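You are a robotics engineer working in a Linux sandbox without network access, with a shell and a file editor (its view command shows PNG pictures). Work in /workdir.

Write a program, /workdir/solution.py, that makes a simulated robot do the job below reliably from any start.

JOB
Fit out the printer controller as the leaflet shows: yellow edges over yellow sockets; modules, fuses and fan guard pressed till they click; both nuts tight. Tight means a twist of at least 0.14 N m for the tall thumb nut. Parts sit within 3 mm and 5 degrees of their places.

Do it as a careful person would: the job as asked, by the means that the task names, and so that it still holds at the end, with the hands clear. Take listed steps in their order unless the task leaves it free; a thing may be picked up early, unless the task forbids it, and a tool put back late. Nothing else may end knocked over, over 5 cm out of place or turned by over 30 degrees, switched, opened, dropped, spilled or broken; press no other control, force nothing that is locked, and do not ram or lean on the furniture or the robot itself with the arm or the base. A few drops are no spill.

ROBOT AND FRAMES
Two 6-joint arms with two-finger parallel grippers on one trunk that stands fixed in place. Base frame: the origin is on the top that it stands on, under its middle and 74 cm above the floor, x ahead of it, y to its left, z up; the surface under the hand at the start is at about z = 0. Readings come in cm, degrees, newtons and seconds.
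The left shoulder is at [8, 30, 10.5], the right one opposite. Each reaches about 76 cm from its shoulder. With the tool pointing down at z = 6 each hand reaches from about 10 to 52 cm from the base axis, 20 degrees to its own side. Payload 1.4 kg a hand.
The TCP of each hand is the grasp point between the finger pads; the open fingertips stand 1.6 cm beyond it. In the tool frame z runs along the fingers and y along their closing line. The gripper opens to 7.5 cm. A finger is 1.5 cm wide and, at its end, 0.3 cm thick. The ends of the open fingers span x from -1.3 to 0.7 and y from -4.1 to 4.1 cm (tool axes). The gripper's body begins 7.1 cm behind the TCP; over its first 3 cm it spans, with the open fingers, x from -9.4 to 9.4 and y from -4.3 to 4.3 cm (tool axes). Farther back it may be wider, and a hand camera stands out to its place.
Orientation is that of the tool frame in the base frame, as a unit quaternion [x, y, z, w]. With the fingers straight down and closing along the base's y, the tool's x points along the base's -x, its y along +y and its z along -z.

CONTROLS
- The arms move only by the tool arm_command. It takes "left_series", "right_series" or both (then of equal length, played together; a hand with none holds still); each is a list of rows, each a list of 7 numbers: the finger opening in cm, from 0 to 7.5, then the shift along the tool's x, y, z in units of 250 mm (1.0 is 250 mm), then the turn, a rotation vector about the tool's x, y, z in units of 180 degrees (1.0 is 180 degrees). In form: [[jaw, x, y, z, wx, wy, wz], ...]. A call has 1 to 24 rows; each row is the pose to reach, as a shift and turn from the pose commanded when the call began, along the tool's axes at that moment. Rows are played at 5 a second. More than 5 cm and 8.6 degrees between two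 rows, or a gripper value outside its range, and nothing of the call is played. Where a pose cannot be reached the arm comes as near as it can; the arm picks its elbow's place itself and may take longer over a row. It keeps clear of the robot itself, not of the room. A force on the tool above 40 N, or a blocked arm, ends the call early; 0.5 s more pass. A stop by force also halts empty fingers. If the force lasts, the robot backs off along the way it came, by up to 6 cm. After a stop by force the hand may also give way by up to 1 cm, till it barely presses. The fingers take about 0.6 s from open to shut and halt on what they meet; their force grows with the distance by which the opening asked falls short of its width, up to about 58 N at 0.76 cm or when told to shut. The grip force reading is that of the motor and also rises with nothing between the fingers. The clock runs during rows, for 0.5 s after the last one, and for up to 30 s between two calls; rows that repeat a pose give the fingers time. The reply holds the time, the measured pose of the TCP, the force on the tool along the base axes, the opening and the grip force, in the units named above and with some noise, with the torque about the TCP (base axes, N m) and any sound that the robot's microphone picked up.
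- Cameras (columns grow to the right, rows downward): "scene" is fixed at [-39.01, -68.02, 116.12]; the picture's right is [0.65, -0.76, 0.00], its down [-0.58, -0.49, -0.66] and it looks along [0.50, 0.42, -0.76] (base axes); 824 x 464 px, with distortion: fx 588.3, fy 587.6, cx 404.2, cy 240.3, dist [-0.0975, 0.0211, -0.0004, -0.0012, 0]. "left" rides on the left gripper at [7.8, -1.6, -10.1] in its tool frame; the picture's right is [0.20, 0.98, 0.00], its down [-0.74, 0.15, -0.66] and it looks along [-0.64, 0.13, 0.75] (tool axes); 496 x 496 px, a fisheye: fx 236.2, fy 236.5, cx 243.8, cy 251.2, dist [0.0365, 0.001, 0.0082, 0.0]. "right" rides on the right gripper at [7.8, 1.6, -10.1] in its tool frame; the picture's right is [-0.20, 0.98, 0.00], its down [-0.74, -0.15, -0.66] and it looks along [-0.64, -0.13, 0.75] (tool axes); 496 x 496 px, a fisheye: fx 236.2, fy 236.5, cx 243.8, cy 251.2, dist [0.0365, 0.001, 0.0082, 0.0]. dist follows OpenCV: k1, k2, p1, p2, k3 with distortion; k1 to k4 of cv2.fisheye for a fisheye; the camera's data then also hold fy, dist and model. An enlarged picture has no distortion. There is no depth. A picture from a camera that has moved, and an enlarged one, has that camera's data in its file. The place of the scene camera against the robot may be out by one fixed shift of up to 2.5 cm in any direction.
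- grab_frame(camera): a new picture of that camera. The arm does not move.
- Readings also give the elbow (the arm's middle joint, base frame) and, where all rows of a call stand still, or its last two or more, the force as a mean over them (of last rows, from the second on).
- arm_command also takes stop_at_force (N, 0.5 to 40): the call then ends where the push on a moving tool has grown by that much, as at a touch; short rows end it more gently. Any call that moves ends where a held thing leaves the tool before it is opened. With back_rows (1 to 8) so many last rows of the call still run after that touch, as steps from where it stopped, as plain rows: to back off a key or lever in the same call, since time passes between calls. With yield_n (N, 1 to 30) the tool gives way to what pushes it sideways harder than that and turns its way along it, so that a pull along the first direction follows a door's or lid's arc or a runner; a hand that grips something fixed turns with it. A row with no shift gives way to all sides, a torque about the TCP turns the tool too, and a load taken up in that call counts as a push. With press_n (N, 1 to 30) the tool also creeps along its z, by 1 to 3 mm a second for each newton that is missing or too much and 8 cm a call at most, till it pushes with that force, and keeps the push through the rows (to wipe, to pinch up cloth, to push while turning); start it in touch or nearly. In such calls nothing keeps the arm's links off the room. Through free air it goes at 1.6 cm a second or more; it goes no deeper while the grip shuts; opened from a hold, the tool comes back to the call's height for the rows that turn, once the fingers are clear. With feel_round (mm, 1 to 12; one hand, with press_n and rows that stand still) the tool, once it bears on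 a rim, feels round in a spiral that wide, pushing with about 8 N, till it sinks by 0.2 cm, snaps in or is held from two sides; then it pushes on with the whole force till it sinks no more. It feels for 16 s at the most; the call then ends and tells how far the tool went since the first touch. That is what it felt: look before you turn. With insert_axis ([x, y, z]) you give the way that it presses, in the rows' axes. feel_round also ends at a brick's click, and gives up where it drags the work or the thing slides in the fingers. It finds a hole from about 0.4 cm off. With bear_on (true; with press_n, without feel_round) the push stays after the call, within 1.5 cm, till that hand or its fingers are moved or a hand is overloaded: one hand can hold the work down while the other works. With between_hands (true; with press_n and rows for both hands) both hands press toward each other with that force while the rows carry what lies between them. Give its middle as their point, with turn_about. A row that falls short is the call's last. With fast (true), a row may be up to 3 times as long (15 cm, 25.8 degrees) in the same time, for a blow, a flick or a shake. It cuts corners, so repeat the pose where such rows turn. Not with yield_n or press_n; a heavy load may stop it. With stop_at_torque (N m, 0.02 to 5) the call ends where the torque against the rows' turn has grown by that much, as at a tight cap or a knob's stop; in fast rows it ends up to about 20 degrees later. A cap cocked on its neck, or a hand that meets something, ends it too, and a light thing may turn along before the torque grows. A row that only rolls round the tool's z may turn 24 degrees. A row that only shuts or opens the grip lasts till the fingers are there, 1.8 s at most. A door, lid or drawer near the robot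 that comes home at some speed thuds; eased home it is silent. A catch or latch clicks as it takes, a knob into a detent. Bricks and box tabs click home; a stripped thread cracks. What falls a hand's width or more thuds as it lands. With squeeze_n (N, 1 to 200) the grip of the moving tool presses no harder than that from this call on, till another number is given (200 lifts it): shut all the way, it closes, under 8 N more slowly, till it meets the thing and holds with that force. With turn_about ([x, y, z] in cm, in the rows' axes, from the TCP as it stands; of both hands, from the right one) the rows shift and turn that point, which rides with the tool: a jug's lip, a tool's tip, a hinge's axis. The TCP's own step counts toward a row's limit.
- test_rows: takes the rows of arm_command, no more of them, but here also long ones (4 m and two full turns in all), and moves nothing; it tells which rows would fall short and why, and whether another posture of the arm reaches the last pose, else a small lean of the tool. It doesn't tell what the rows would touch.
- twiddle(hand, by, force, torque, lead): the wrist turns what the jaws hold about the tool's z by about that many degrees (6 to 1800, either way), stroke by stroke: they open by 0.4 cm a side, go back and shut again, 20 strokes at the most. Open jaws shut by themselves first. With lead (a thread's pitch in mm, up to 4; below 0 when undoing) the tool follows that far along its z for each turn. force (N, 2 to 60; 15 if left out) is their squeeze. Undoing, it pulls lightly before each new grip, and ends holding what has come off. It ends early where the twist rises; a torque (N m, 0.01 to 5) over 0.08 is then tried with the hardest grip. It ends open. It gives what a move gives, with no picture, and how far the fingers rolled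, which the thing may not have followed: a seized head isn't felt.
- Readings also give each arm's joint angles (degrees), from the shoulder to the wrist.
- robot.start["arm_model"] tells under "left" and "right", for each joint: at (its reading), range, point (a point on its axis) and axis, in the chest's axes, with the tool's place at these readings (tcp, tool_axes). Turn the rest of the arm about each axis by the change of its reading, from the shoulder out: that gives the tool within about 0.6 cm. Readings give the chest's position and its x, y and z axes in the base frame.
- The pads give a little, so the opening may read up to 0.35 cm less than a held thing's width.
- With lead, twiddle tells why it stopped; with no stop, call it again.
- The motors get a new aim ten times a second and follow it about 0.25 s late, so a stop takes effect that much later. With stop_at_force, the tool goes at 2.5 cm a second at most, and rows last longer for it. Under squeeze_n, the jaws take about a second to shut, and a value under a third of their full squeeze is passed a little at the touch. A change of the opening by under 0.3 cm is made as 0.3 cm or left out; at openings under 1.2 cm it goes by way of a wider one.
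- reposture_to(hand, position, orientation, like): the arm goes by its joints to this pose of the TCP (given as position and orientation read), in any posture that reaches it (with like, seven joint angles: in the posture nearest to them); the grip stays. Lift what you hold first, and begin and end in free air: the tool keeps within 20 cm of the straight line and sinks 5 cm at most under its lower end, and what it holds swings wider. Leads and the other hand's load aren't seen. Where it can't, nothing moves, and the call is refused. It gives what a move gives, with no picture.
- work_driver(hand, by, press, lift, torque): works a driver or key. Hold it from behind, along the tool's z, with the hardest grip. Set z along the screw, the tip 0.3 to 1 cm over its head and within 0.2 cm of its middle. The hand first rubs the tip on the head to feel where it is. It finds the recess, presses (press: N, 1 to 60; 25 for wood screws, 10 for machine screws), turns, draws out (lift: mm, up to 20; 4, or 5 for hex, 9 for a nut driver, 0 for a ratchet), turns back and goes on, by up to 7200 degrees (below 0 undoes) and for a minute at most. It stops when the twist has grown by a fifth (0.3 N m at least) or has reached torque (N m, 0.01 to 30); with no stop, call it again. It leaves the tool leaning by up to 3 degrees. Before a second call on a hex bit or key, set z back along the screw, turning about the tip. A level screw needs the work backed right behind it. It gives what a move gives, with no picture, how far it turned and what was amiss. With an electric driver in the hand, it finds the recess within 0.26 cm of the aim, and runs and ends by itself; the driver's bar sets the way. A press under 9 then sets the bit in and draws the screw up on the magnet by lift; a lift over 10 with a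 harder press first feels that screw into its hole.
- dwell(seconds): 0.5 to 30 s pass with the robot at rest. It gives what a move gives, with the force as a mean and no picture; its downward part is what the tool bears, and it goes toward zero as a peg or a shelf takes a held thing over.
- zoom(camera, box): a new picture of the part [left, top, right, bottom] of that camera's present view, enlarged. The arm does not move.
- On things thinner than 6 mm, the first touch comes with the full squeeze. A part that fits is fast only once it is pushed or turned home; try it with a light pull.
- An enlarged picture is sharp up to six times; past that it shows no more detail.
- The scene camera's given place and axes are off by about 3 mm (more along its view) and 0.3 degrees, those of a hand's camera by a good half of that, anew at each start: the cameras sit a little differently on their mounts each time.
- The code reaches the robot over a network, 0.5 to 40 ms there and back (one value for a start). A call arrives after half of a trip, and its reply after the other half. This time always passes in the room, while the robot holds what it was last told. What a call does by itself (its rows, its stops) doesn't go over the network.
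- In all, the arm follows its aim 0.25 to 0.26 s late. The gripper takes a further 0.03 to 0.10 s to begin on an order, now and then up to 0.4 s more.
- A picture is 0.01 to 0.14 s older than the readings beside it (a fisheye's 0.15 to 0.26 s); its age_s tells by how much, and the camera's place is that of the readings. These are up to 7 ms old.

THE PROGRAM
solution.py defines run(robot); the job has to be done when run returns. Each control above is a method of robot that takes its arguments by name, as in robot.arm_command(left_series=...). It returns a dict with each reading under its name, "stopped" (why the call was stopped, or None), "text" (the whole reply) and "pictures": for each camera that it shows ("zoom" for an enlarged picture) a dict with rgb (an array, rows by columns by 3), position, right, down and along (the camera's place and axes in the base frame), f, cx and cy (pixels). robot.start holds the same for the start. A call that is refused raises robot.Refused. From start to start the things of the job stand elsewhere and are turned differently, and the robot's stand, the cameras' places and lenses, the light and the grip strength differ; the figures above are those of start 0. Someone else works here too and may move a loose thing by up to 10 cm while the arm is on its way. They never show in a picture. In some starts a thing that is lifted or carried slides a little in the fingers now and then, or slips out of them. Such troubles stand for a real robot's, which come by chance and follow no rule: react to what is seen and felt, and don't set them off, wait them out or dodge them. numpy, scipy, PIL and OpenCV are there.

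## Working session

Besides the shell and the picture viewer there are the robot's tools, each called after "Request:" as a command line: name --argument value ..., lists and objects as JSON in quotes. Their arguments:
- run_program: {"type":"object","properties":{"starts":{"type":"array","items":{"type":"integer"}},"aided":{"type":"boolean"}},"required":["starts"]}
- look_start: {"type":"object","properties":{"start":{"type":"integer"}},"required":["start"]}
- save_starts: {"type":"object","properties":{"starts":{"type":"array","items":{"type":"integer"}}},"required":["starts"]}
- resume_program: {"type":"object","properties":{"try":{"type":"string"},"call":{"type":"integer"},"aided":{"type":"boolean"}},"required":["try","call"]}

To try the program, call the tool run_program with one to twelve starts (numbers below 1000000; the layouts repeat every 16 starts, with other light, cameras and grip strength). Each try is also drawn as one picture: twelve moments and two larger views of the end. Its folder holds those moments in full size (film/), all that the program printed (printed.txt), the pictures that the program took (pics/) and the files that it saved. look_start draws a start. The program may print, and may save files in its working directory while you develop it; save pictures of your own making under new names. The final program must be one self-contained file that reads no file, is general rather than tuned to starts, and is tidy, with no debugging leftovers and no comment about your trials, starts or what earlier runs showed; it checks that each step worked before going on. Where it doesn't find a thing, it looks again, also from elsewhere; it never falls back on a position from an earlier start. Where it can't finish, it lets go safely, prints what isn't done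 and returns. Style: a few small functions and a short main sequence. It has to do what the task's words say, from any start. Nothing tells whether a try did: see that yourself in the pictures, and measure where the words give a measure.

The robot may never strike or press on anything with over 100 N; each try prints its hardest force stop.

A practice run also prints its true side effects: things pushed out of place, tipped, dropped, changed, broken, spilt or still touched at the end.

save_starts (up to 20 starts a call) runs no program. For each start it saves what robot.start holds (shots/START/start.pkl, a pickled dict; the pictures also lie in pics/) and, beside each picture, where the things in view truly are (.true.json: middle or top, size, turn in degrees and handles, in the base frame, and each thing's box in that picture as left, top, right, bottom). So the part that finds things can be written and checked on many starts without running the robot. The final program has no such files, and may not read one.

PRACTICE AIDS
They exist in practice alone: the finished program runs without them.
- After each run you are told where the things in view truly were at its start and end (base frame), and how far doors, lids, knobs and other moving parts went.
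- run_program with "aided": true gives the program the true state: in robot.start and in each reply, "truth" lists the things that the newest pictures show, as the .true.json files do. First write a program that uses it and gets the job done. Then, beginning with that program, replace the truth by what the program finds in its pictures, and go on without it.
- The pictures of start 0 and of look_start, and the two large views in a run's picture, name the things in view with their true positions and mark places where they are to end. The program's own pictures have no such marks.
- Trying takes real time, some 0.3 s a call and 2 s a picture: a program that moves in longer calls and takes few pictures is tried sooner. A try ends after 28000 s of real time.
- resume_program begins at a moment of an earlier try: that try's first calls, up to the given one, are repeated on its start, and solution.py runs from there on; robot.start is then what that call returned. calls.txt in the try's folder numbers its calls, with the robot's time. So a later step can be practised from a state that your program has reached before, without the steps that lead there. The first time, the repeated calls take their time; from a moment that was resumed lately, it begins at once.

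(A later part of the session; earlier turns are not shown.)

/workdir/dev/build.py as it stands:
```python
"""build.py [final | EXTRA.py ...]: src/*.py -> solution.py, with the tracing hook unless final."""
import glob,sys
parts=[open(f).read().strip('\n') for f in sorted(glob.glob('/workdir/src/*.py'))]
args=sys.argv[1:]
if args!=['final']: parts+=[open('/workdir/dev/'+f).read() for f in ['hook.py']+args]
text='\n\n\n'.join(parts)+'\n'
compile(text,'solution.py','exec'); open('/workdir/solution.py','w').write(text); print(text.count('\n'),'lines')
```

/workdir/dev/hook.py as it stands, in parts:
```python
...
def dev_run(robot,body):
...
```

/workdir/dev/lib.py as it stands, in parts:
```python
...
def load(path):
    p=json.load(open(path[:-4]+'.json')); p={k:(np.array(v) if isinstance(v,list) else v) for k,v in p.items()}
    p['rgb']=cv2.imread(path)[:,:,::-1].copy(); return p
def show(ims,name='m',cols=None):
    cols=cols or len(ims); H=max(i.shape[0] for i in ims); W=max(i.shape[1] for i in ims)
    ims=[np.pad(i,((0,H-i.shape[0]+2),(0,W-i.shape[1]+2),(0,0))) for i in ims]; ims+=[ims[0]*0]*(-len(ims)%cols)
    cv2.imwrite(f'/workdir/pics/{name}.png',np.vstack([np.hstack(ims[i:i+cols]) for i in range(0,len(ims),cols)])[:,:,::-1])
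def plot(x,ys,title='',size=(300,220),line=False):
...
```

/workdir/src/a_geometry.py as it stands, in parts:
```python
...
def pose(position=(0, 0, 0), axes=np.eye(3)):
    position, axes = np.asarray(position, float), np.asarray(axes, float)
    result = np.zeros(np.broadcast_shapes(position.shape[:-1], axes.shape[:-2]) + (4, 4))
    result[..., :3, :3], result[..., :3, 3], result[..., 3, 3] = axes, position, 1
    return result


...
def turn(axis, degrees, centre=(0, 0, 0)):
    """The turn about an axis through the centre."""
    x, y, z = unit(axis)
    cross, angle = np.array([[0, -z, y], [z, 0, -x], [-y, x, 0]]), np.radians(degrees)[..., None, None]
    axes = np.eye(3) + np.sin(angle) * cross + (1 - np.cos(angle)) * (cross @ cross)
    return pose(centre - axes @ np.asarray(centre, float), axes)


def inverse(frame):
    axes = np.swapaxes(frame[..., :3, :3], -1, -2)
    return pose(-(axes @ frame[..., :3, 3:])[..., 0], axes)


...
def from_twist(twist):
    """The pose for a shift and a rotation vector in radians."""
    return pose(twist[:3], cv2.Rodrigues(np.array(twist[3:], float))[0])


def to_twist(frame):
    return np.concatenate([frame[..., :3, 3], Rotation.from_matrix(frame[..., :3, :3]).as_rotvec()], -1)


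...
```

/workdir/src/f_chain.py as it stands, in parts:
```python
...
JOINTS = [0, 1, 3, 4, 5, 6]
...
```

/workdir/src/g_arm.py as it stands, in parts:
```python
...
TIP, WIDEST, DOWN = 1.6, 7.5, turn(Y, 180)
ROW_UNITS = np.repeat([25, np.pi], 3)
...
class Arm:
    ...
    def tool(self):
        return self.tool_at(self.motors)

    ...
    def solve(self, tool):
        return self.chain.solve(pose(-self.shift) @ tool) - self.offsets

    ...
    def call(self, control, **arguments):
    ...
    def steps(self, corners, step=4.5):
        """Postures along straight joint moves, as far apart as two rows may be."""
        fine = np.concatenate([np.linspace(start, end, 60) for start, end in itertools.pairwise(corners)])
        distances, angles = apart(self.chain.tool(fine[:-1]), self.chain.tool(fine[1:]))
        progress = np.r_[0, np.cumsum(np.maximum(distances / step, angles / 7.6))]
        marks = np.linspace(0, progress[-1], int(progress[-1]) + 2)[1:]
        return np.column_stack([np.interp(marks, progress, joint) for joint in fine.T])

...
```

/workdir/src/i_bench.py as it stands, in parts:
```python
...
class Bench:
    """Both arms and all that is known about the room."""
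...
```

```bash
cd /workdir; sed -n '/STEP 0/,/STEP 1/p' runs/013_start0/log.txt | cut -c1-420
```

```text
  57  106.5  STEP 0
  57  106.5  fetch  axis driver (2.60, 5.40, 1.53)
  57  106.5    pick_up  axis driver 
  57  106.5      find  axis driver
  57  106.5        inspect  left axis driver [6.75 5.75 0.6 ]
  58  110.6          . arm l 12  jaw 7.50 gap 7.50 grip 0 p [ 9.5  10.27 13.3 ] F [0 0 1] cpu 1.1 
  59  110.6          identify left axis driver [7.25 5.75 0.6 ]
  60  110.6            ~ search axis driver <[7.52 5.36 1.19 z(-0.30 0.94 -0.16) x(0.95 0.31 0.09)] share 0.36 n 682>
  60  110.6            ~ search relay <[7.63 5.72 2.37 z(-0.30 0.85 -0.43) x(0.18 -0.40 -0.90)] share 0.28 n 349>
  60  110.6            ~ search radio <[8.69 5.67 -2.96 z(-0.70 -0.45 -0.55) x(-0.67 0.16 0.73)] share 0.11 n 534>
  60  110.6            ~ search thumb nut <[7.31 5.67 -1.68 z(-0.13 0.41 0.90) x(-0.31 -0.88 0.36)] share 0.26 n 176>
  60  110.6            ~ search fan <[7.25 5.20 0.18 z(0.96 0.29 0.06) x(0.17 -0.37 -0.91)] share 0.08 n 112>
  60  110.6          = identify (None, None)
  60  110.6        inspect  left axis driver [41.25  7.75  0.6 ]
  61  118.4          . arm l 10  jaw 7.50 gap 7.50 grip 0 p [39.71 10.34 12.45] F [-2  1 -1] cpu 5.1 
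  62  118.4          identify left axis driver [41.25  7.75  0.6 ]
  63  118.4            ~ search axis driver <[41.71 9.54 0.72 z(-0.24 -0.95 -0.18) x(-0.97 0.24 0.00)] share 0.61 n 715>
  63  118.4            ~ search relay <[42.64 9.57 -0.70 z(-0.25 -0.95 -0.17) x(-0.44 -0.04 0.90)] share 0.59 n 351>
  63  118.4            ~ search radio <[41.23 9.00 1.06 z(-0.03 -0.84 -0.54) x(-0.47 -0.47 0.75)] share 0.12 n 504>
  63  118.4            ~ search thumb nut <[41.15 8.84 1.48 z(0.37 -0.18 -0.91) x(-0.90 0.17 -0.40)] share 0.06 n 268>
  63  118.4            ~ search fan <[42.48 9.38 0.88 z(-0.27 -0.96 -0.12) x(0.39 0.00 -0.92)] share 0.15 n 458>
  63  118.4          = identify (axis driver, [41.71 9.54 0.72 z(-0.24 -0.95 -0.18) x(-0.97 0.24 0.00)])
  63  118.4        = inspect [41.71 9.54 0.72 z(-0.24 -0.95 -0.18) x(-0.97 0.24 0.00)]
  63  118.4      = find (left, [41.71 9.54 0.72 z(-0.24 -0.95 -0.18) x(-0.97 0.24 0.00)])
  64  125.3      . arm l 11  jaw 3.43 gap 3.45 grip 0 p [41.74  9.34  5.16] F [-2  1  0] cpu 4.0 
  64  125.3      close_in left axis driver [41.71 9.54 0.72 z(-0.24 -0.95 -0.18) x(-0.97 0.24 0.00)] 
  65  125.3        ~ track axis driver <[41.59 9.33 0.80 z(-0.25 -0.95 -0.16) x(-0.97 0.26 -0.00)] share 0.64 n 735>
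  65  125.3        ~ fit axis driver <[41.59 9.34 0.78 z(-0.25 -0.95 -0.17) x(0.97 -0.26 0.00)] share 0.57 n 763>
  66  126.6        . arm l 3  jaw 3.43 gap 3.45 grip 0 p [41.86  8.96  4.13] F [0 0 2]  
  67  126.6        ~ track axis driver <[41.51 9.29 0.79 z(-0.26 -0.95 -0.19) x(-0.96 0.26 -0.00)] share 0.62 n 726>
  67  126.6        ~ fit axis driver <[41.51 9.30 0.77 z(-0.26 -0.95 -0.17) x(0.97 -0.26 0.00)] share 0.57 n 732>
  68  127.9        . arm l 3  jaw 3.43 gap 3.45 grip 0 p [41.71  8.62  2.09] F [1 0 1]  
  69  128.9        . arm l 2  jaw 3.43 gap 3.45 grip 0 p [41.77  8.77  2.06] F [0 0 1]  
  69  128.9      = close_in [41.51 9.29 0.79 z(-0.26 -0.95 -0.19) x(-0.96 0.26 -0.00)]
  69  128.9      take_hold left axis driver [41.51 9.29 0.79 z(-0.26 -0.95 -0.19) x(-0.96 0.26 -0.00)] 2.03
  70  130.0        . arm l 2  jaw 0.00 gap 1.94 grip 58 p [41.68  8.82  2.  ] F [ 3 -1  4]  
  71  131.3      . arm l 4  jaw 0.00 gap 1.94 grip 58 p [41.71  8.82  4.7 ] F [ 1  0 -1]  
  71  131.3    = pick_up left
  71  131.3    look_in_hand left
  72  131.3      ~ track axis driver <[41.55 9.49 3.30 z(-0.24 -0.96 -0.16) x(-0.97 0.24 0.01)] share 0.58 n 582>
  72  131.3      ~ fit axis driver <[41.56 9.41 3.48 z(-0.24 -0.95 -0.20) x(0.97 -0.25 -0.00)] share 0.45 n 631>
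  72  131.3    hand_over  left (2.60, 5.40, 1.53)
  73  135.1      . arm l 15  jaw 0.00 gap 1.94 grip 58 p [ 28.21 -11.46  17.35] F [ 2 -2  0]  
  73  135.1      look_in_hand left
  74  135.1        ~ track axis driver <[28.69 -12.99 15.67 z(-0.81 -0.26 0.53) x(-0.59 0.42 -0.69)] share 0.55 n 581>
  74  135.1        ~ fit axis driver <[28.69 -12.98 15.68 z(-0.81 -0.26 0.53) x(0.59 -0.42 0.69)] share 0.46 n 617>
  75  139.9      . arm r 20  jaw 2.47 gap 2.52 grip 0 p [ 32.54 -25.27  22.54] F [1 1 1]  
  76  144.4      . arm r 20  jaw 2.47 gap 2.52 grip 0 p [ 20.72 -13.47  20.53] F [ 2 -1 -2]  
  76  144.4      close_in right axis driver [28.69 -12.99 15.67 z(-0.81 -0.26 0.53) x(-0.59 0.42 -0.69)]  blind=True
  77  144.4        ~ track axis driver <[28.45 -12.83 15.68 z(-0.80 -0.24 0.55) x(-0.59 0.45 -0.67)] share 0.39 n 688>
  77  144.4        ~ search axis driver <[28.45 -12.83 15.68 z(-0.80 -0.24 0.55) x(-0.59 0.45 -0.67)] share 0.40 n 688>
  77  144.4        ~ fit axis driver <[28.45 -12.85 15.70 z(-0.80 -0.24 0.55) x(0.59 -0.45 0.67)] share 0.34 n 634>
  78  146.7        . arm r 3  jaw 2.47 gap 2.52 grip 0 p [ 22.65 -12.62  19.79] F [ 0 -1  1] cpu 1.1 
  79  146.7        ~ track axis driver <[28.52 -12.83 15.79 z(-0.80 -0.25 0.54) x(-0.59 0.45 -0.67)] share 0.36 n 699>
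  79  146.7        ~ search axis driver <[28.52 -12.83 15.80 z(-0.80 -0.25 0.54) x(-0.59 0.45 -0.67)] share 0.37 n 699>
  79  146.7        ~ fit axis driver <[28.53 -12.81 15.78 z(-0.80 -0.25 0.54) x(0.59 -0.45 0.67)] share 0.28 n 646>
  80  149.2        . arm r 3  jaw 2.47 gap 2.52 grip 0 p [ 22.68 -12.51  19.45] F [-2  1  1] cpu 1.4 
  81  149.2        ~ track axis driver <[28.59 -12.98 15.77 z(-0.82 -0.22 0.52) x(-0.56 0.46 -0.69)] share 0.36 n 691>
  81  149.2        ~ search axis driver <[28.55 -12.95 15.73 z(-0.80 -0.24 0.55) x(-0.59 0.45 -0.67)] share 0.36 n 691>
  81  149.2        ~ fit axis driver <[28.56 -12.94 15.72 z(-0.80 -0.24 0.54) x(0.59 -0.45 0.67)] share 0.29 n 638>
  82  151.6        . arm r 3  jaw 2.47 gap 2.52 grip 0 p [ 24.21 -12.24  18.53] F [-1  0  2] cpu 1.3 
  82  151.6      = close_in [28.55 -12.95 15.73 z(-0.80 -0.24 0.55) x(-0.59 0.45 -0.67)]
  82  151.6      take_hold right axis driver [28.55 -12.95 15.73 z(-0.80 -0.24 0.55) x(-0.59 0.45 -0.67)] 1.07
  83  152.7        . arm r 2  jaw 0.00 gap 0.99 grip 58 p [ 24.27 -12.11  18.58] F [-2 -1  2]  
  84  153.8      . arm l 2  jaw 3.04 gap 3.04 grip 0 p [ 28.12 -11.49  17.43] F [ 2 -2  0]  
  85  155.2      . arm l 4  jaw 3.04 gap 3.04 grip 0 p [29.4  -7.02 19.39] F [ 0 -1 -2]  
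  85  155.2    = hand_over True
  85  155.2    look_in_hand right
  86  155.2      ~ track axis driver <[28.57 -12.83 15.72 z(-0.81 -0.25 0.53) x(-0.58 0.45 -0.68)] share 0.41 n 506>
  86  155.2      ~ search axis driver <[28.57 -12.83 15.72 z(-0.81 -0.25 0.53) x(-0.58 0.45 -0.68)] share 0.42 n 505>
  86  155.2      ~ fit axis driver <[28.57 -12.83 15.72 z(-0.81 -0.25 0.53) x(0.58 -0.45 0.68)] share 0.36 n 494>
  86  155.2  = fetch (right, [31.84 5.28 1.53 z(0.00 0.00 1.00) x(1.00 0.00 0.00)])
  86  155.2  fit_part  right [31.84 5.28 1.53 z(0.00 0.00 1.00) x(1.00 0.00 0.00)]
  86  155.2    line_up  right [31.84 5.28 1.53 z(0.00 0.00 1.00) x(1.00 0.00 0.00)]
  86  155.2      park  left
  87  160.1        . arm l 17  jaw 3.04 gap 3.04 grip 0 p [27.83 39.81 22.06] F [ 1 -1  2] cpu 1.0 
  88  163.3      . arm r 13  jaw 0.00 gap 0.97 grip 58 p [26.54 -2.8  14.89] F [-2 -1 -1]  
  89  166.2      . arm r 12  jaw 0.00 gap 0.97 grip 58 p [30.64  6.71  7.47] F [-2 -3 -2]  
  90  166.2      ~ fit axis driver <[31.59 5.00 3.95 z(-0.02 0.01 1.00) x(1.00 0.02 0.02)] share 0.46 n 508>
  90  166.2      ~ track shape <[29.18 0.14 -0.01 z(0.00 -0.01 1.00) x(1.00 -0.00 -0.00)] share 0.55 n 934>
  90  166.2      miss [-0.21 -0.49  1.54] [-1.08 -1.41  1.48] held [0.04 -0.00 2.97 z(0.01 0.01 -1.00) x(-1.00 0.00 -0.01)]
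  91  167.6      . arm r 3  jaw 0.00 gap 0.97 grip 58 p [30.96  7.21  5.9 ] F [-1 -1  1]  
  92  167.6      ~ fit axis driver <[31.81 5.52 2.38 z(0.01 -0.01 1.00) x(1.00 -0.00 -0.01)] share 0.45 n 510>
  92  167.6      ~ track shape <[29.19 0.15 -0.05 z(0.01 -0.01 1.00) x(1.00 -0.00 -0.01)] share 0.54 n 881>
  92  167.6      miss [ 0.    0.   -0.01] [-0.23  0.18 -0.03] held [0.06 -0.01 2.98 z(0.00 0.01 -1.00) x(-1.00 -0.00 -0.00)]
  92  167.6    = line_up [31.80 5.53 1.54 z(0.01 -0.01 1.00) x(1.00 -0.00 -0.01)]
  93  169.5    . arm r 6 {'press_n': 4, 'insert_axis': [-0.006638464595828364, -0.0017579914383069912, 0.9999764198489445]} jaw 0.00 gap 0.97 grip 58 p [30.86  7.23  5.2 ] F [3 1 8]  
  93  169.5    expected [-0.12 0.03 0.15 z(0.01 0.01 1.00) x(1.00 -0.00 -0.01)]
  94  169.5    ~ fit axis driver <[31.68 5.57 1.70 z(0.01 -0.01 1.00) x(1.00 -0.00 -0.01)] share 0.43 n 507>
  94  169.5    ~ track shape <[29.11 0.15 -0.08 z(0.01 -0.01 1.00) x(1.00 0.00 -0.01)] share 0.53 n 844>
  94  169.5    seen     [-0.04 0.04 0.19 z(0.01 0.00 1.00) x(1.00 -0.00 -0.01)]
  95  186.4    . arm r 6 {'press_n': 15, 'insert_axis': [-0.014783207546931158, 0.00020627474338149424, 0.9998907011395567], 'feel_round': 2} jaw 0.00 gap 0.97 grip 58 p [30.76  7.28  5.13] F [ 3  1 12]  the right tool went since the first touch: [0.0, -0.03, -0.01]
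  95  186.4    expected [-0.26 0.11 0.10 z(0.02 -0.00 1.00) x(1.00 -0.02 -0.02)]
  96  186.4    ~ fit axis driver <[31.55 5.61 1.63 z(0.02 -0.02 1.00) x(1.00 -0.01 -0.02)] share 0.44 n 507>
  96  186.4    ~ track shape <[29.01 0.19 -0.13 z(0.00 -0.01 1.00) x(1.00 0.00 -0.00)] share 0.53 n 833>
  96  186.4    seen     [-0.06 0.03 0.17 z(0.02 -0.01 1.00) x(1.00 -0.02 -0.02)]
  97  188.2    . arm r 6 {'press_n': 30, 'insert_axis': [-0.024006592171568027, -0.006355912144095015, 0.9996915953998634]} jaw 0.00 gap 0.97 grip 58 p [30.59  7.14  4.5 ] F [ 4 -1 30]  heard: snap
  97  188.2    expected [-0.44 -0.06 -0.51 z(0.02 0.00 1.00) x(1.00 -0.01 -0.02)]
  98  188.2    ~ fit axis driver <[31.36 5.48 1.02 z(0.03 -0.01 1.00) x(1.00 -0.02 -0.03)] share 0.41 n 508>
  98  188.2    ~ track axis driver <[31.36 5.48 1.02 z(0.03 -0.01 1.00) x(1.00 -0.02 -0.03)] share 0.41 n 507>
  98  188.2    ~ search axis driver <[31.36 5.48 1.02 z(0.03 -0.01 1.00) x(1.00 -0.02 -0.03)] share 0.41 n 507>
  98  188.2    ~ fit axis driver <[31.38 5.48 0.97 z(0.03 -0.01 1.00) x(-1.00 0.02 0.03)] share 0.36 n 486>
  98  188.2    ~ track shape <[28.84 0.04 -0.56 z(0.01 0.00 1.00) x(1.00 0.01 -0.01)] share 0.52 n 817>
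  98  188.2    seen     [-0.06 0.03 0.09 z(0.02 -0.01 1.00) x(1.00 -0.02 -0.02)]
  99  190.5    . arm r 2  jaw 1.77 gap 1.79 grip 1 p [30.75  7.3   3.39] F [ 2  0 14] cpu 1.1 
 100  191.8    . arm r 4  jaw 1.77 gap 1.77 grip 0 p [31.32  7.62  5.56] F [-3 -3 -2]  
 101  191.8    ~ track shape <[28.98 0.24 0.05 z(0.01 -0.01 1.00) x(1.00 0.01 -0.01)] share 0.46 n 978>
 101  191.8    ~ track axis driver <[31.52 5.65 1.71 z(-0.00 -0.01 1.00) x(1.00 -0.01 0.00)] share 0.43 n 659>
 101  191.8    ~ fit axis driver <[31.52 5.65 1.72 z(-0.00 -0.01 1.00) x(-1.00 0.01 -0.00)] share 0.38 n 605>
 101  191.8    final    [-0.04 0.02 0.08 z(-0.01 0.00 1.00) x(1.00 -0.02 0.01)]
 101  191.8  STEP 1
```

```bash
cd /workdir; for r in 013_start0 013_start3; do echo == $r; grep -n -E "line_up|miss|press_n|expected|seen  |final|stop|STEP" runs/$r/log.txt | sed "s/'insert_axis': \[[^]]*\]//" | cut -c1-260 | tail -n +$([ $r = 013_start0 ] && echo 17 || echo 1); done
```

```text
== 013_start0
263: 128  232.5    line_up  right [31.86 1.68 1.53 z(0.00 0.00 1.00) x(1.00 0.00 0.00)]
273: 132  243.4      miss [-0.26 -0.55  1.35] [-1.31 -0.47  1.24] held [-0.13 -0.01 3.06 z(0.02 0.00 -1.00) x(-1.00 0.00 -0.02)]
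277: 134  245.5      miss [ 0.11 -0.02  0.24] [ 0.09 -0.15  0.59] held [-0.09 0.00 3.01 z(0.02 0.00 -1.00) x(-1.00 -0.00 -0.02)]
281: 136  246.6      miss [ 0.05 -0.05 -0.21] [-0.07  0.29 -0.08] held [-0.10 -0.00 3.04 z(0.02 0.00 -1.00) x(-1.00 -0.00 -0.02)]
285: 138  247.7      miss [ 0.09 -0.02 -0.22] [ 0.13  0.3  -0.15] held [-0.10 -0.00 3.04 z(0.02 0.00 -1.00) x(-1.00 -0.00 -0.02)]
289: 140  248.8      miss [ 0.13  0.04 -0.18] [ 0.19  0.34 -0.35] held [-0.10 -0.00 3.05 z(0.01 0.00 -1.00) x(-1.00 -0.00 -0.01)]
296: 142  249.9      miss [0.04 0.13 0.23] [-0.28 -3.15 -0.46] held [-0.17 -0.02 3.01 z(0.07 0.01 -1.00) x(-1.00 -0.00 -0.07)]
300: 144  251.9      miss [0.23 0.23 0.38] [ 0.56  0.9  -0.54] held [-0.07 0.00 2.97 z(0.02 0.00 -1.00) x(-1.00 0.00 -0.02)]
302: 145  252.9    = line_up [31.56 1.80 1.54 z(0.01 -0.00 1.00) x(1.00 -0.00 -0.01)]
303: 146  254.7    . arm r 6 {'press_n': 4, } jaw 0.00 gap 0.97 grip 58 p [30.5   3.26  5.03] F [3 2 7]  
304: 146  254.7    expected [-0.33 -0.17 0.08 z(0.03 0.01 1.00) x(1.00 -0.00 -0.03)]
310: 147  254.7    seen     [-0.44 -0.30 0.14 z(0.05 0.01 1.00) x(1.00 -0.01 -0.05)]
311: 148  272.3    . arm r 6 {'press_n': 15, , 'feel_round': 2} jaw 0.00 gap 0.97 grip 58 p [30.55  3.19  4.97] F [ 3  2 11] cpu 0.9 the right tool went since the first touch: [-0.01, -0.01, -0.01]
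312: 148  272.3    expected [-0.29 -0.22 0.02 z(0.04 -0.00 1.00) x(1.00 0.01 -0.04)]
318: 149  272.3    seen     [-0.43 -0.29 0.14 z(0.03 -0.01 1.00) x(1.00 0.01 -0.03)]
319: 150  274.9    . arm r 6 {'press_n': 30, } jaw 0.00 gap 0.97 grip 58 p [30.32  3.09  4.41] F [ 4  0 28] cpu 0.9 
320: 150  274.9    expected [-0.52 -0.31 -0.55 z(0.03 -0.01 1.00) x(1.00 0.01 -0.03)]
326: 151  274.9    seen     [-0.44 -0.28 0.13 z(0.04 -0.01 1.00) x(1.00 0.01 -0.04)]
332: 154  278.4    final    [-0.02 -0.28 0.19 z(-0.00 -0.01 1.00) x(1.00 0.00 0.00)]
== 013_start3
77:  48   91.1  STEP 0
139:  75  130.0    line_up  right [36.81 5.40 1.53 z(0.00 0.00 1.00) x(1.00 0.00 0.00)]
146:  79  139.3      miss [-0.07  0.02  1.52] [-0.82 -1.05  0.71] held [0.26 0.02 3.15 z(-0.21 -0.00 -0.98) x(-0.98 -0.00 0.21)]
150:  81  140.7      miss [-0.11 -0.12  0.  ] [-0.54  0.12  0.29] held [0.26 0.03 3.14 z(-0.21 -0.00 -0.98) x(-0.98 0.00 0.21)]
154:  83  141.8      miss [-0.04 -0.   -0.46] [-0.33  0.29 -0.31] held [0.26 0.02 3.16 z(-0.22 -0.00 -0.98) x(-0.98 -0.00 0.22)]
158:  85  143.0      miss [ 0.07  0.15 -0.14] [ 0.19  0.21 -0.27] held [0.25 0.02 3.17 z(-0.22 -0.00 -0.98) x(-0.98 -0.00 0.22)]
162:  87  144.2      miss [0.12 0.15 0.08] [ 0.65 -1.09 -0.32] held [0.25 0.03 3.16 z(-0.20 -0.01 -0.98) x(-0.98 -0.00 0.20)]
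166:  89  145.3      miss [0.16 0.2  0.6 ] [ 0.52  0.09 -0.45] held [0.24 0.02 3.18 z(-0.22 -0.00 -0.98) x(-0.98 -0.00 0.22)]
170:  91  146.5      miss [-0.44 -0.44 -0.38] [-0.73  1.34  0.07] held [0.27 0.03 3.14 z(-0.22 -0.01 -0.98) x(-0.98 -0.00 0.22)]
172:  92  147.6    = line_up [36.72 5.43 1.73 z(0.00 -0.01 1.00) x(1.00 0.01 -0.00)]
173:  93  149.4    . arm r 6 {'press_n': 4, } jaw 0.00 gap 0.98 grip 56 p [36.2   4.47  4.83] F [2 2 4]  
174:  93  149.4    expected [-0.19 -0.22 0.05 z(0.01 0.00 1.00) x(1.00 0.01 -0.01)]
177:  94  149.4    seen     [-0.08 -0.31 -0.04 z(0.01 0.01 1.00) x(1.00 0.00 -0.01)]
178:  95  166.7    . arm r 6 {'press_n': 15, , 'feel_round': 2} jaw 0.00 gap 0.98 grip 56 p [36.16  4.53  4.7 ] F [-1 -4  4]  the right tool went since the first touch: [0.0, -0.01, 0.0]
179:  95  166.7    expected [-0.16 -0.17 -0.14 z(0.00 0.01 1.00) x(1.00 0.01 -0.00)]
184:  96  166.7    seen     [-0.12 -0.30 -0.00 z(0.01 0.00 1.00) x(1.00 0.01 -0.01)]
185:  97  168.8    . arm r 6 {'press_n': 30, } jaw 0.00 gap 0.98 grip 56 p [35.96  4.37  4.14] F [-1 -2 28]  
186:  97  168.8    expected [-0.38 -0.31 -0.65 z(0.00 -0.00 1.00) x(1.00 0.00 -0.00)]
189:  98  168.8    seen     [-0.12 -0.29 0.02 z(-0.01 -0.00 1.00) x(1.00 0.00 0.01)]
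190:  99  169.7    . arm r 2  jaw 1.78 gap 1.82 grip 3 p [36.2   4.65  3.86] F [-2 -3  2]  stops so far: 1, the hardest at 40 N | stopped in row 2 (right hand): the force on the tool passed its limit at 40 N (the readings are from after the stop); the commande
191: 100  171.1    . arm r 4  jaw 1.78 gap 1.78 grip 0 p [35.49  4.41  6.19] F [ 0  0 -2]  stops so far: 1, the hardest at 40 N
195: 101  171.1    final    [-0.15 -0.30 -0.00 z(-0.01 0.00 1.00) x(1.00 -0.01 0.01)]
196: 101  171.1  STEP 1
202: 102  175.6            . arm r 14  jaw 1.78 gap 1.78 grip 0 p [ 26.63 -39.1   21.48] F [1 0 1] cpu 1.1 stops so far: 1, the hardest at 40 N
203: 103  180.5          . arm l 20  jaw 3.10 gap 3.10 grip 0 p [45.96 14.53 11.01] F [-1  1 -1]  stops so far: 1, the hardest at 40 N
213: 106  188.4      . arm l 14  jaw 3.43 gap 3.39 grip 0 p [46.83 14.88  4.55] F [-3  1  0] cpu 4.2 stops so far: 1, the hardest at 40 N
217: 108  189.8        . arm l 3  jaw 3.43 gap 3.39 grip 0 p [47.87 14.52  3.55] F [-1  0  1]  stops so far: 1, the hardest at 40 N
220: 110  191.2        . arm l 3  jaw 3.43 gap 3.39 grip 0 p [47.91 14.59  3.4 ] F [-4  1  0]  stops so far: 1, the hardest at 40 N
223: 112  192.5        . arm l 3  jaw 3.43 gap 3.39 grip 0 p [47.68 14.7   3.44] F [0 0 0]  stops so far: 1, the hardest at 40 N
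226: 114  193.9        . arm l 3  jaw 3.43 gap 3.39 grip 0 p [47.81 14.5   1.81] F [0 0 1]  stops so far: 1, the hardest at 40 N
227: 115  194.9        . arm l 2  jaw 3.43 gap 3.39 grip 0 p [48.11 14.4   1.61] F [-3  1  0]  stops so far: 1, the hardest at 40 N
230: 116  196.1        . arm l 2  jaw 0.00 gap 1.94 grip 56 p [48.19 14.46  1.56] F [0 0 0]  stops so far: 1, the hardest at 40 N
231: 117  197.4      . arm l 4  jaw 0.00 gap 1.94 grip 56 p [48.46 14.27  4.26] F [ 3 -1  0]  stops so far: 1, the hardest at 40 N
237: 119  201.7      . arm l 17  jaw 0.00 gap 1.94 grip 56 p [24.72 14.09 13.26] F [ 3 -1  2]  stops so far: 1, the hardest at 40 N
241: 121  205.3      . arm r 14  jaw 2.47 gap 2.46 grip 0 p [ 36.14 -16.86  19.82] F [-2 -1 -2]  stops so far: 1, the hardest at 40 N
242: 122  208.5      . arm r 13  jaw 2.47 gap 2.46 grip 0 p [23.46  8.57 17.11] F [ 0  0 -1]  stops so far: 1, the hardest at 40 N
247: 124  211.2        . arm r 4  jaw 2.47 gap 2.46 grip 0 p [23.78 11.03 15.59] F [0 1 2] cpu 1.3 stops so far: 1, the hardest at 40 N
250: 126  212.5        . arm r 3  jaw 2.47 gap 2.46 grip 0 p [24.08 11.89 14.3 ] F [0 0 1]  stops so far: 1, the hardest at 40 N
251: 127  213.5        . arm r 2  jaw 2.47 gap 2.46 grip 0 p [24.19 11.89 14.07] F [-1  0  2]  stops so far: 1, the hardest at 40 N
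254: 128  214.6        . arm r 2  jaw 0.00 gap 0.99 grip 57 p [24.27 11.81 13.96] F [-1 -4  1]  stops so far: 1, the hardest at 40 N
255: 129  215.8      . arm l 2  jaw 3.04 gap 3.04 grip 0 p [24.67 14.06 13.3 ] F [1 1 0]  stops so far: 1, the hardest at 40 N
256: 130  217.3      . arm l 5  jaw 3.04 gap 3.04 grip 0 p [24.89 17.51 17.05] F [-1  0 -1]  stops so far: 1, the hardest at 40 N
263: 131  217.3    line_up  right [36.83 1.80 1.53 z(0.00 0.00 1.00) x(1.00 0.00 0.00)]
265: 132  220.9        . arm l 14  jaw 3.04 gap 3.04 grip 0 p [27.29 39.2  21.19] F [-1 -2 -1]  stops so far: 1, the hardest at 40 N
266: 133  224.1      . arm r 13  jaw 0.00 gap 0.98 grip 56 p [30.68  2.51 10.67] F [-1 -2  0]  stops so far: 1, the hardest at 40 N
267: 134  227.1      . arm r 12  jaw 0.00 gap 0.98 grip 56 p [35.61  0.97  6.81] F [-3 -3  0]  stops so far: 1, the hardest at 40 N
270: 135  227.1      miss [-0.59 -0.14  1.46] [-0.16  0.69  0.22] held [0.39 0.06 3.20 z(-0.40 -0.02 -0.92) x(-0.92 0.02 0.40)]
271: 136  228.4      . arm r 3  jaw 0.00 gap 0.98 grip 56 p [36.15  1.17  5.4 ] F [0 0 0]  stops so far: 1, the hardest at 40 N
274: 137  228.4      miss [0.02 0.08 0.07] [ 0.4   0.17 -0.28] held [0.38 0.05 3.21 z(-0.39 -0.02 -0.92) x(-0.92 0.02 0.39)]
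275: 138  229.6      . arm r 2  jaw 0.00 gap 0.98 grip 56 p [36.15  1.07  5.16] F [2 2 1]  stops so far: 1, the hardest at 40 N
278: 139  229.6      miss [ 0.16 -0.07 -0.24] [ 0.04 -0.27 -0.45] held [0.38 0.06 3.21 z(-0.39 -0.02 -0.92) x(-0.92 0.01 0.39)]
279: 140  230.8      . arm r 2  jaw 0.00 gap 0.98 grip 56 p [36.3   1.36  5.46] F [-2 -3 -1]  stops so far: 1, the hardest at 40 N
282: 141  230.8      miss [0.39 0.2  0.11] [ 0.43 -0.52 -0.48] held [0.39 0.05 3.19 z(-0.40 -0.02 -0.92) x(-0.92 0.01 0.40)]
283: 142  231.9      . arm r 2  jaw 0.00 gap 0.98 grip 56 p [36.12  1.15  5.33] F [1 2 0]  stops so far: 1, the hardest at 40 N
286: 143  231.9      miss [ 0.2  -0.03 -0.06] [-0.01 -0.33 -0.53] held [0.38 0.05 3.21 z(-0.39 -0.02 -0.92) x(-0.92 0.01 0.39)]
287: 144  233.1      . arm r 2  jaw 0.00 gap 0.98 grip 56 p [35.91  1.11  5.18] F [2 2 2]  stops so far: 1, the hardest at 40 N
290: 145  233.1      miss [ 0.02 -0.13 -0.26] [-0.39 -0.01 -0.49] held [0.38 0.05 3.22 z(-0.40 -0.02 -0.92) x(-0.92 0.01 0.40)]
291: 146  234.3      . arm r 2  jaw 0.00 gap 0.98 grip 56 p [35.9   1.1   5.34] F [ 2  3 -1]  stops so far: 1, the hardest at 40 N
294: 147  234.3      miss [-0.03 -0.1  -0.16] [-0.35  0.02  0.19] held [0.38 0.05 3.21 z(-0.40 -0.02 -0.92) x(-0.92 0.01 0.40)]
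295: 148  235.5      . arm r 2  jaw 0.00 gap 0.98 grip 56 p [35.93  1.19  5.44] F [0 0 0]  stops so far: 1, the hardest at 40 N
296: 148  235.5    = line_up [36.77 1.89 1.74 z(0.00 -0.01 1.00) x(1.00 0.00 -0.00)]
297: 149  237.2    . arm r 6 {'press_n': 4, } jaw 0.00 gap 0.98 grip 56 p [35.73  1.03  5.12] F [2 1 8]  stops so far: 1, the hardest at 40 N
298: 149  237.2    expected [-0.22 -0.17 0.51 z(0.00 0.01 1.00) x(1.00 0.00 -0.00)]
301: 150  237.2    seen     [-0.11 -0.19 0.57 z(-0.00 0.01 1.00) x(1.00 0.00 0.00)]
302: 151  250.9    . arm r 6 {'press_n': 15, , 'feel_round': 2} jaw 0.00 gap 0.96 grip 56 p [36.01  1.07  4.49] F [-1  0  4]  the right tool went since the first touch: [0.14, 0.15, -0.61] | heard: snap | stops so far: 1, the hardest at 40 N | stopped in row 6
303: 151  250.9    expected [0.11 -0.11 -0.10 z(-0.01 -0.00 1.00) x(1.00 0.00 0.01)]
306: 152  250.9    seen     [0.02 0.00 -0.01 z(-0.02 -0.00 1.00) x(1.00 0.00 0.02)]
307: 153  252.9    . arm r 6 {'press_n': 30, } jaw 0.00 gap 0.96 grip 56 p [35.83  0.86  3.63] F [-5 -2 28]  stops so far: 1, the hardest at 40 N
308: 153  252.9    expected [-0.11 -0.32 -0.91 z(-0.03 -0.00 1.00) x(1.00 0.01 0.03)]
311: 154  252.9    seen     [-0.05 0.03 0.03 z(-0.00 -0.01 1.00) x(1.00 0.00 0.00)]
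312: 155  253.9    . arm r 2  jaw 1.76 gap 1.76 grip 1 p [36.11  1.17  3.72] F [-3 -2  1]  stops so far: 2, the hardest at 40 N | stopped in row 1 (right hand): the force on the tool passed its limit at 40 N (the readings are from after the stop); the commande
313: 156  255.3    . arm r 4  jaw 1.76 gap 1.78 grip 0 p [35.03  1.18  6.07] F [ 0  0 -2]  stops so far: 2, the hardest at 40 N
317: 157  255.3    final    [-0.08 0.01 0.05 z(-0.00 -0.00 1.00) x(1.00 0.00 0.00)]
```

```bash
cd /workdir; ls runs/013_start3 | head -20; sed -n 78,84p runs/013_start3/calls.txt | cut -c1-400; grep -n "stopped in row" runs/013_start3/log.txt | cut -c150-800; ls runs; head -c 1500 dev/x2.py
```

```text
bench0_48.pkl
bench1_101.pkl
calls.txt
cases.pkl
film
film.png
log.txt
my
pics
printed.txt
solution.py
78 139.3 s arm_command
79 139.4 s zoom
80 140.7 s arm_command
81 140.7 s zoom
82 141.8 s arm_command
83 141.9 s zoom
84 143.0 s arm_command
ight hand): the force on the tool passed its limit at 40 N (the readings are from after the stop); the commanded pose is now the measured one
gap 0.96 grip 56 p [36.01  1.07  4.49] F [-1  0  4]  the right tool went since the first touch: [0.14, 0.15, -0.61] | heard: snap | stops so far: 1, the hardest at 40 N | stopped in row 6 (right hand): it sank and bears again, or is held from two sides; the commanded pose is now the measured one
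ight hand): the force on the tool passed its limit at 40 N (the readings are from after the stop); the commanded pose is now the measured one
002_start0
003_start0
004_start0
005_start0
006_start0
008_start0
008_start16
008_start32
009_start0
010_start0
010_start19
011_start0
011_start1
011_start2
011_start3
012_start10
012_start11
012_start12
012_start13
012_start14
012_start15
012_start4
012_start5
012_start6
012_start7
012_start8
012_start9
013_start0
013_start3
from lib import *
DOWN=np.diag([-1.,1,-1,1])
class Rig:
    def __init__(s,robot):
        s.r=robot; s.log=[]; s.last=robot.start; s.t0=time.time()
        s.ch={h:Chain(robot.start['arm_model'][h],np.array([0,0,10.5])) for h in ('left','right')}
        s.cmd={h:s.read(h) for h in s.ch}; s.jaw={h:7.5 for h in s.ch}
        pickle.dump({k:v for k,v in robot.start.items() if k!='pictures'},open('start.pkl','wb'))
    def read(s,h,r=None):
        r=r or s.last; return pose(r[h+'_position'],Rotation.from_quat(r[h+'_orientation']).as_matrix())
    def call(s,name,tag='',**k):
        t=time.time()
        try: r=getattr(s.r,name)(**k)
        except s.r.Refused as e:
            print('REFUSED',name,e); s.log.append(dict(name=name,tag=tag,refused=str(e))); return None
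        d={a:b for a,b in r.items() if a!='pictures'}
        d['pics']={c:{a:b for a,b in p.items() if a!='rgb'} for c,p in r.get('pictures',{}).items()}
        s.log.append(dict(name=name,tag=tag,args=k,reply=d,real=time.time()-t,cmd=dict(s.cmd)))
        if 'left_position' in r: s.last=r
        return r
    def rows(s,h,Ts,jaw=None,tag='',**k):
        if jaw is not None: s.jaw[h]=jaw
        rows=[[s.jaw[h],*(to_twist(inverse(s.cmd[h])@T)/np.r_[[25]*3,[np.pi]*3]).tolist()] for T in Ts]
        s.cmd[h]=Ts[-1]
        return s.call('arm_command',tag,**{h+'_series':rows},**k)
    def line(s,h,T,step=4.,still=0,**k):
        d,a=apart(s.cmd[h],T); n=int(max(1,np.ceil(d/step),np.ceil(a/8)))
        return s.rows
```

```bash
cd /workdir; cat > dev/r_fric.py <<'EOF'
def body(robot):
    bench=Bench(robot); out=[]
    arm=bench.arms[1]; cmd=[arm.reading]
    def go(qs,tag,still=0):
        Ts=arm.chain.tool(np.array(list(qs)+[qs[-1]]*still))
        rows=[[7.5,*r] for r in (to_twist(inverse(cmd[0])@Ts)/ROW_UNITS).tolist()]
        r=arm.call('arm_command',right_series=rows); cmd[0]=Ts[-1]
        out.append((tag,qs[-1].copy(),arm.motors.copy(),np.array(r['right_joint angles'])[JOINTS],arm.force.copy(),np.array(r['right_moment']),r['t']))
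    q0=arm.chain.solve(pose((35,-8,8))@turn(Z,20)@DOWN@turn(Y,-10))
    go(arm.steps([arm.motors,q0]),'go',2)
    for j,amp in enumerate((.8,.8,.8,4,4,4)):
        for v in [*np.arange(1,5),*np.arange(3,-5,-1),*np.arange(-3,1)]:
            go([q0+np.eye(6)[j]*amp*v/4],'j%d'%j)
    rng=np.random.default_rng(1); T0=arm.chain.tool(q0)
    for k in range(40):
        go([arm.chain.solve(T0@from_twist(np.r_[rng.normal(size=3)*.25,rng.normal(size=3)*.01]))],'r',k%2)
    for k in range(6): go([out[-1][1]],'still')
    pickle.dump((out,q0),open('fric.pkl','wb'))
def run(robot): dev_run(robot,body)
EOF
python dev/build.py r_fric.py
```

```text
1802 lines
```

Request:
run_program --starts '[0,3]'

```text
start 0: the program ran to its end; ended at 109 s after 143 calls; force stops 0; side effects: none; picture: runs/014_start0/film.png
truly, at the start (base frame, cm): controller lid middle [48.5, -33.7, 3.1], turned 110.0 degrees; cooling fan middle [10.4, -6.1, 0.5], turned -170.0 degrees; axis driver middle [7.0, 6.8, 0.7], turned 106.0 degrees; axis driver middle [41.2, 8.3, 0.7], turned -105.0 degrees; axis driver middle [33.0, 45.3, 0.7], turned -69.0 degrees; feed driver middle [20.9, 34.7, 1.0], turned -177.0 degrees; heater relay middle [16.8, 3.7, 0.8], turned -5.0 degrees; heater relay middle [12.5, 10.3, 0.8], turned -154.0 degrees; radio module middle [33.5, 26.2, 1.4], turned 63.0 degrees; red fuse middle [31.4, 13.0, 0.4], turned -129.0 degrees; green fuse middle [43.6, 15.7, 0.2], turned -80.0 degrees; fan guard middle [23.1, -40.4, 0.4], turned -151.0 degrees; tall thumb nut middle [18.5, -1.9, 1.0], turned 164.0 degrees; tall thumb nut middle [31.3, -23.3, 1.0], turned 96.0 degrees; fuse holder middle [41.0, 27.0, 0.6], turned -90.0 degrees; parts pad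 middle [27.7, 26.6, 0.3], turned -96.0 degrees
truly, at the end (base frame, cm): controller lid middle [48.5, -33.7, 3.1], turned 110.0 degrees; cooling fan middle [10.4, -6.1, 0.5], turned -170.0 degrees; axis driver middle [7.0, 6.8, 0.7], turned 106.0 degrees; axis driver middle [41.2, 8.3, 0.7], turned -105.0 degrees; axis driver middle [33.0, 45.3, 0.7], turned -69.0 degrees; feed driver middle [20.9, 34.7, 1.0], turned -177.0 degrees; heater relay middle [16.8, 3.7, 0.8], turned -5.0 degrees; heater relay middle [12.5, 10.3, 0.8], turned -154.0 degrees; radio module middle [33.5, 26.2, 1.4], turned 63.0 degrees; red fuse middle [31.4, 13.0, 0.4], turned -129.0 degrees; green fuse middle [43.6, 15.7, 0.2], turned -80.0 degrees; fan guard middle [23.1, -40.4, 0.4], turned -151.0 degrees; tall thumb nut middle [18.5, -1.9, 1.0], turned 164.0 degrees; tall thumb nut middle [31.3, -23.3, 1.0], turned 96.0 degrees; fuse holder middle [41.0, 27.0, 0.6], turned -90.0 degrees; parts pad middle [27.7, 26.6, 0.3], turned -96.0 degrees
014_start0 t 109 real 106 calls 143

start 3: the program ran to its end; ended at 114 s after 143 calls; force stops 0; side effects: none; picture: runs/014_start3/film.png
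truly, at the start (base frame, cm): controller lid middle [52.3, -39.3, 3.1], turned -137.0 degrees; cooling fan middle [33.9, -41.5, 0.5], turned 67.0 degrees; axis driver middle [34.5, 15.4, 0.7], turned -131.0 degrees; axis driver middle [48.0, 14.1, 0.7], turned 150.0 degrees; axis driver middle [44.9, 8.7, 0.7], turned 122.0 degrees; feed driver middle [24.8, 12.3, 0.7], turned -61.0 degrees; heater relay middle [52.4, 28.6, 0.8], turned -97.0 degrees; heater relay middle [50.1, -9.4, 0.8], turned 73.0 degrees; radio module middle [18.6, 17.6, 0.8], turned 93.0 degrees; red fuse middle [29.4, 42.1, 0.2], turned 89.0 degrees; green fuse middle [20.0, 6.1, 0.2], turned -142.0 degrees; fan guard middle [24.9, -23.6, 0.4], turned 13.0 degrees; tall thumb nut middle [17.7, -14.9, 1.0], turned -27.0 degrees; tall thumb nut middle [20.2, -34.5, 1.0], turned 115.0 degrees; parts pad middle [34.0, 27.0, 0.3], turned -90.0 degrees; fuse holder middle [46.0, 27.0, 0.6], turned -90.0 degrees
truly, at the end (base frame, cm): controller lid middle [52.3, -39.3, 3.1], turned -137.0 degrees; cooling fan middle [33.9, -41.5, 0.5], turned 67.0 degrees; axis driver middle [34.5, 15.4, 0.7], turned -131.0 degrees; axis driver middle [48.0, 14.1, 0.7], turned 150.0 degrees; axis driver middle [44.9, 8.7, 0.7], turned 122.0 degrees; feed driver middle [24.8, 12.3, 0.7], turned -61.0 degrees; heater relay middle [52.4, 28.6, 0.8], turned -97.0 degrees; heater relay middle [50.1, -9.4, 0.8], turned 73.0 degrees; radio module middle [18.6, 17.6, 0.8], turned 93.0 degrees; red fuse middle [29.4, 42.1, 0.2], turned 89.0 degrees; green fuse middle [20.0, 6.1, 0.2], turned -142.0 degrees; fan guard middle [24.9, -23.6, 0.4], turned 13.0 degrees; tall thumb nut middle [20.2, -34.5, 1.0], turned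 115.0 degrees; parts pad middle [34.0, 27.0, 0.3], turned -90.0 degrees; fuse holder middle [46.0, 27.0, 0.6], turned -90.0 degrees; leaflet middle [63.2, 0.9, 13.3], turned -90.0 degrees
014_start3 t 114 real 110 calls 143
```

```bash
cd /workdir/dev; cat > f2.py <<'EOF'
from lib import *
ims=[]
for r in ('014_start0','014_start3'):
    out,q0=pickle.load(open(f'../runs/{r}/fric.pkl','rb'))
    for j in range(6):
        o=[e for e in out if e[0]=='j%d'%j]
        ims.append(plot([e[1][j]-q0[j] for e in o],[[e[2][j]-q0[j] for e in o]],'j%d'%j,(240,200),True))
    o=[e for e in out if e[0] in('r','still')]
    c=np.array([e[1]-q0 for e in o]); m=np.array([e[2]-q0 for e in o])
    for j in range(6): ims.append(plot(c[:,j],[m[:,j]],'rnd j%d'%j,(240,200),True))
    print(m[-7:]-c[-7:])
show(ims,cols=6)
EOF
python f2.py
```

```text
[[-0.07  0.57 -0.67  0.01 -0.2  -0.4 ]
 [-0.09  0.56 -0.66  0.   -0.2  -0.41]
 [-0.09  0.56 -0.66  0.   -0.2  -0.41]
 [-0.08  0.54 -0.63 -0.   -0.2  -0.4 ]
 [-0.08  0.54 -0.63 -0.   -0.2  -0.4 ]
 [-0.08  0.54 -0.63 -0.   -0.2  -0.4 ]
 [-0.07  0.53 -0.61 -0.01 -0.2  -0.4 ]]
[[ 0.07  0.1   0.36 -0.6  -0.29 -0.36]
 [ 0.07  0.1   0.36 -0.6  -0.29 -0.36]
 [ 0.07  0.07  0.41 -0.61 -0.29 -0.37]
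 [ 0.07  0.07  0.41 -0.61 -0.29 -0.37]
 [ 0.07  0.07  0.41 -0.61 -0.29 -0.37]
 [ 0.08  0.05  0.43 -0.62 -0.28 -0.36]
 [ 0.08  0.05  0.43 -0.62 -0.28 -0.36]]
```

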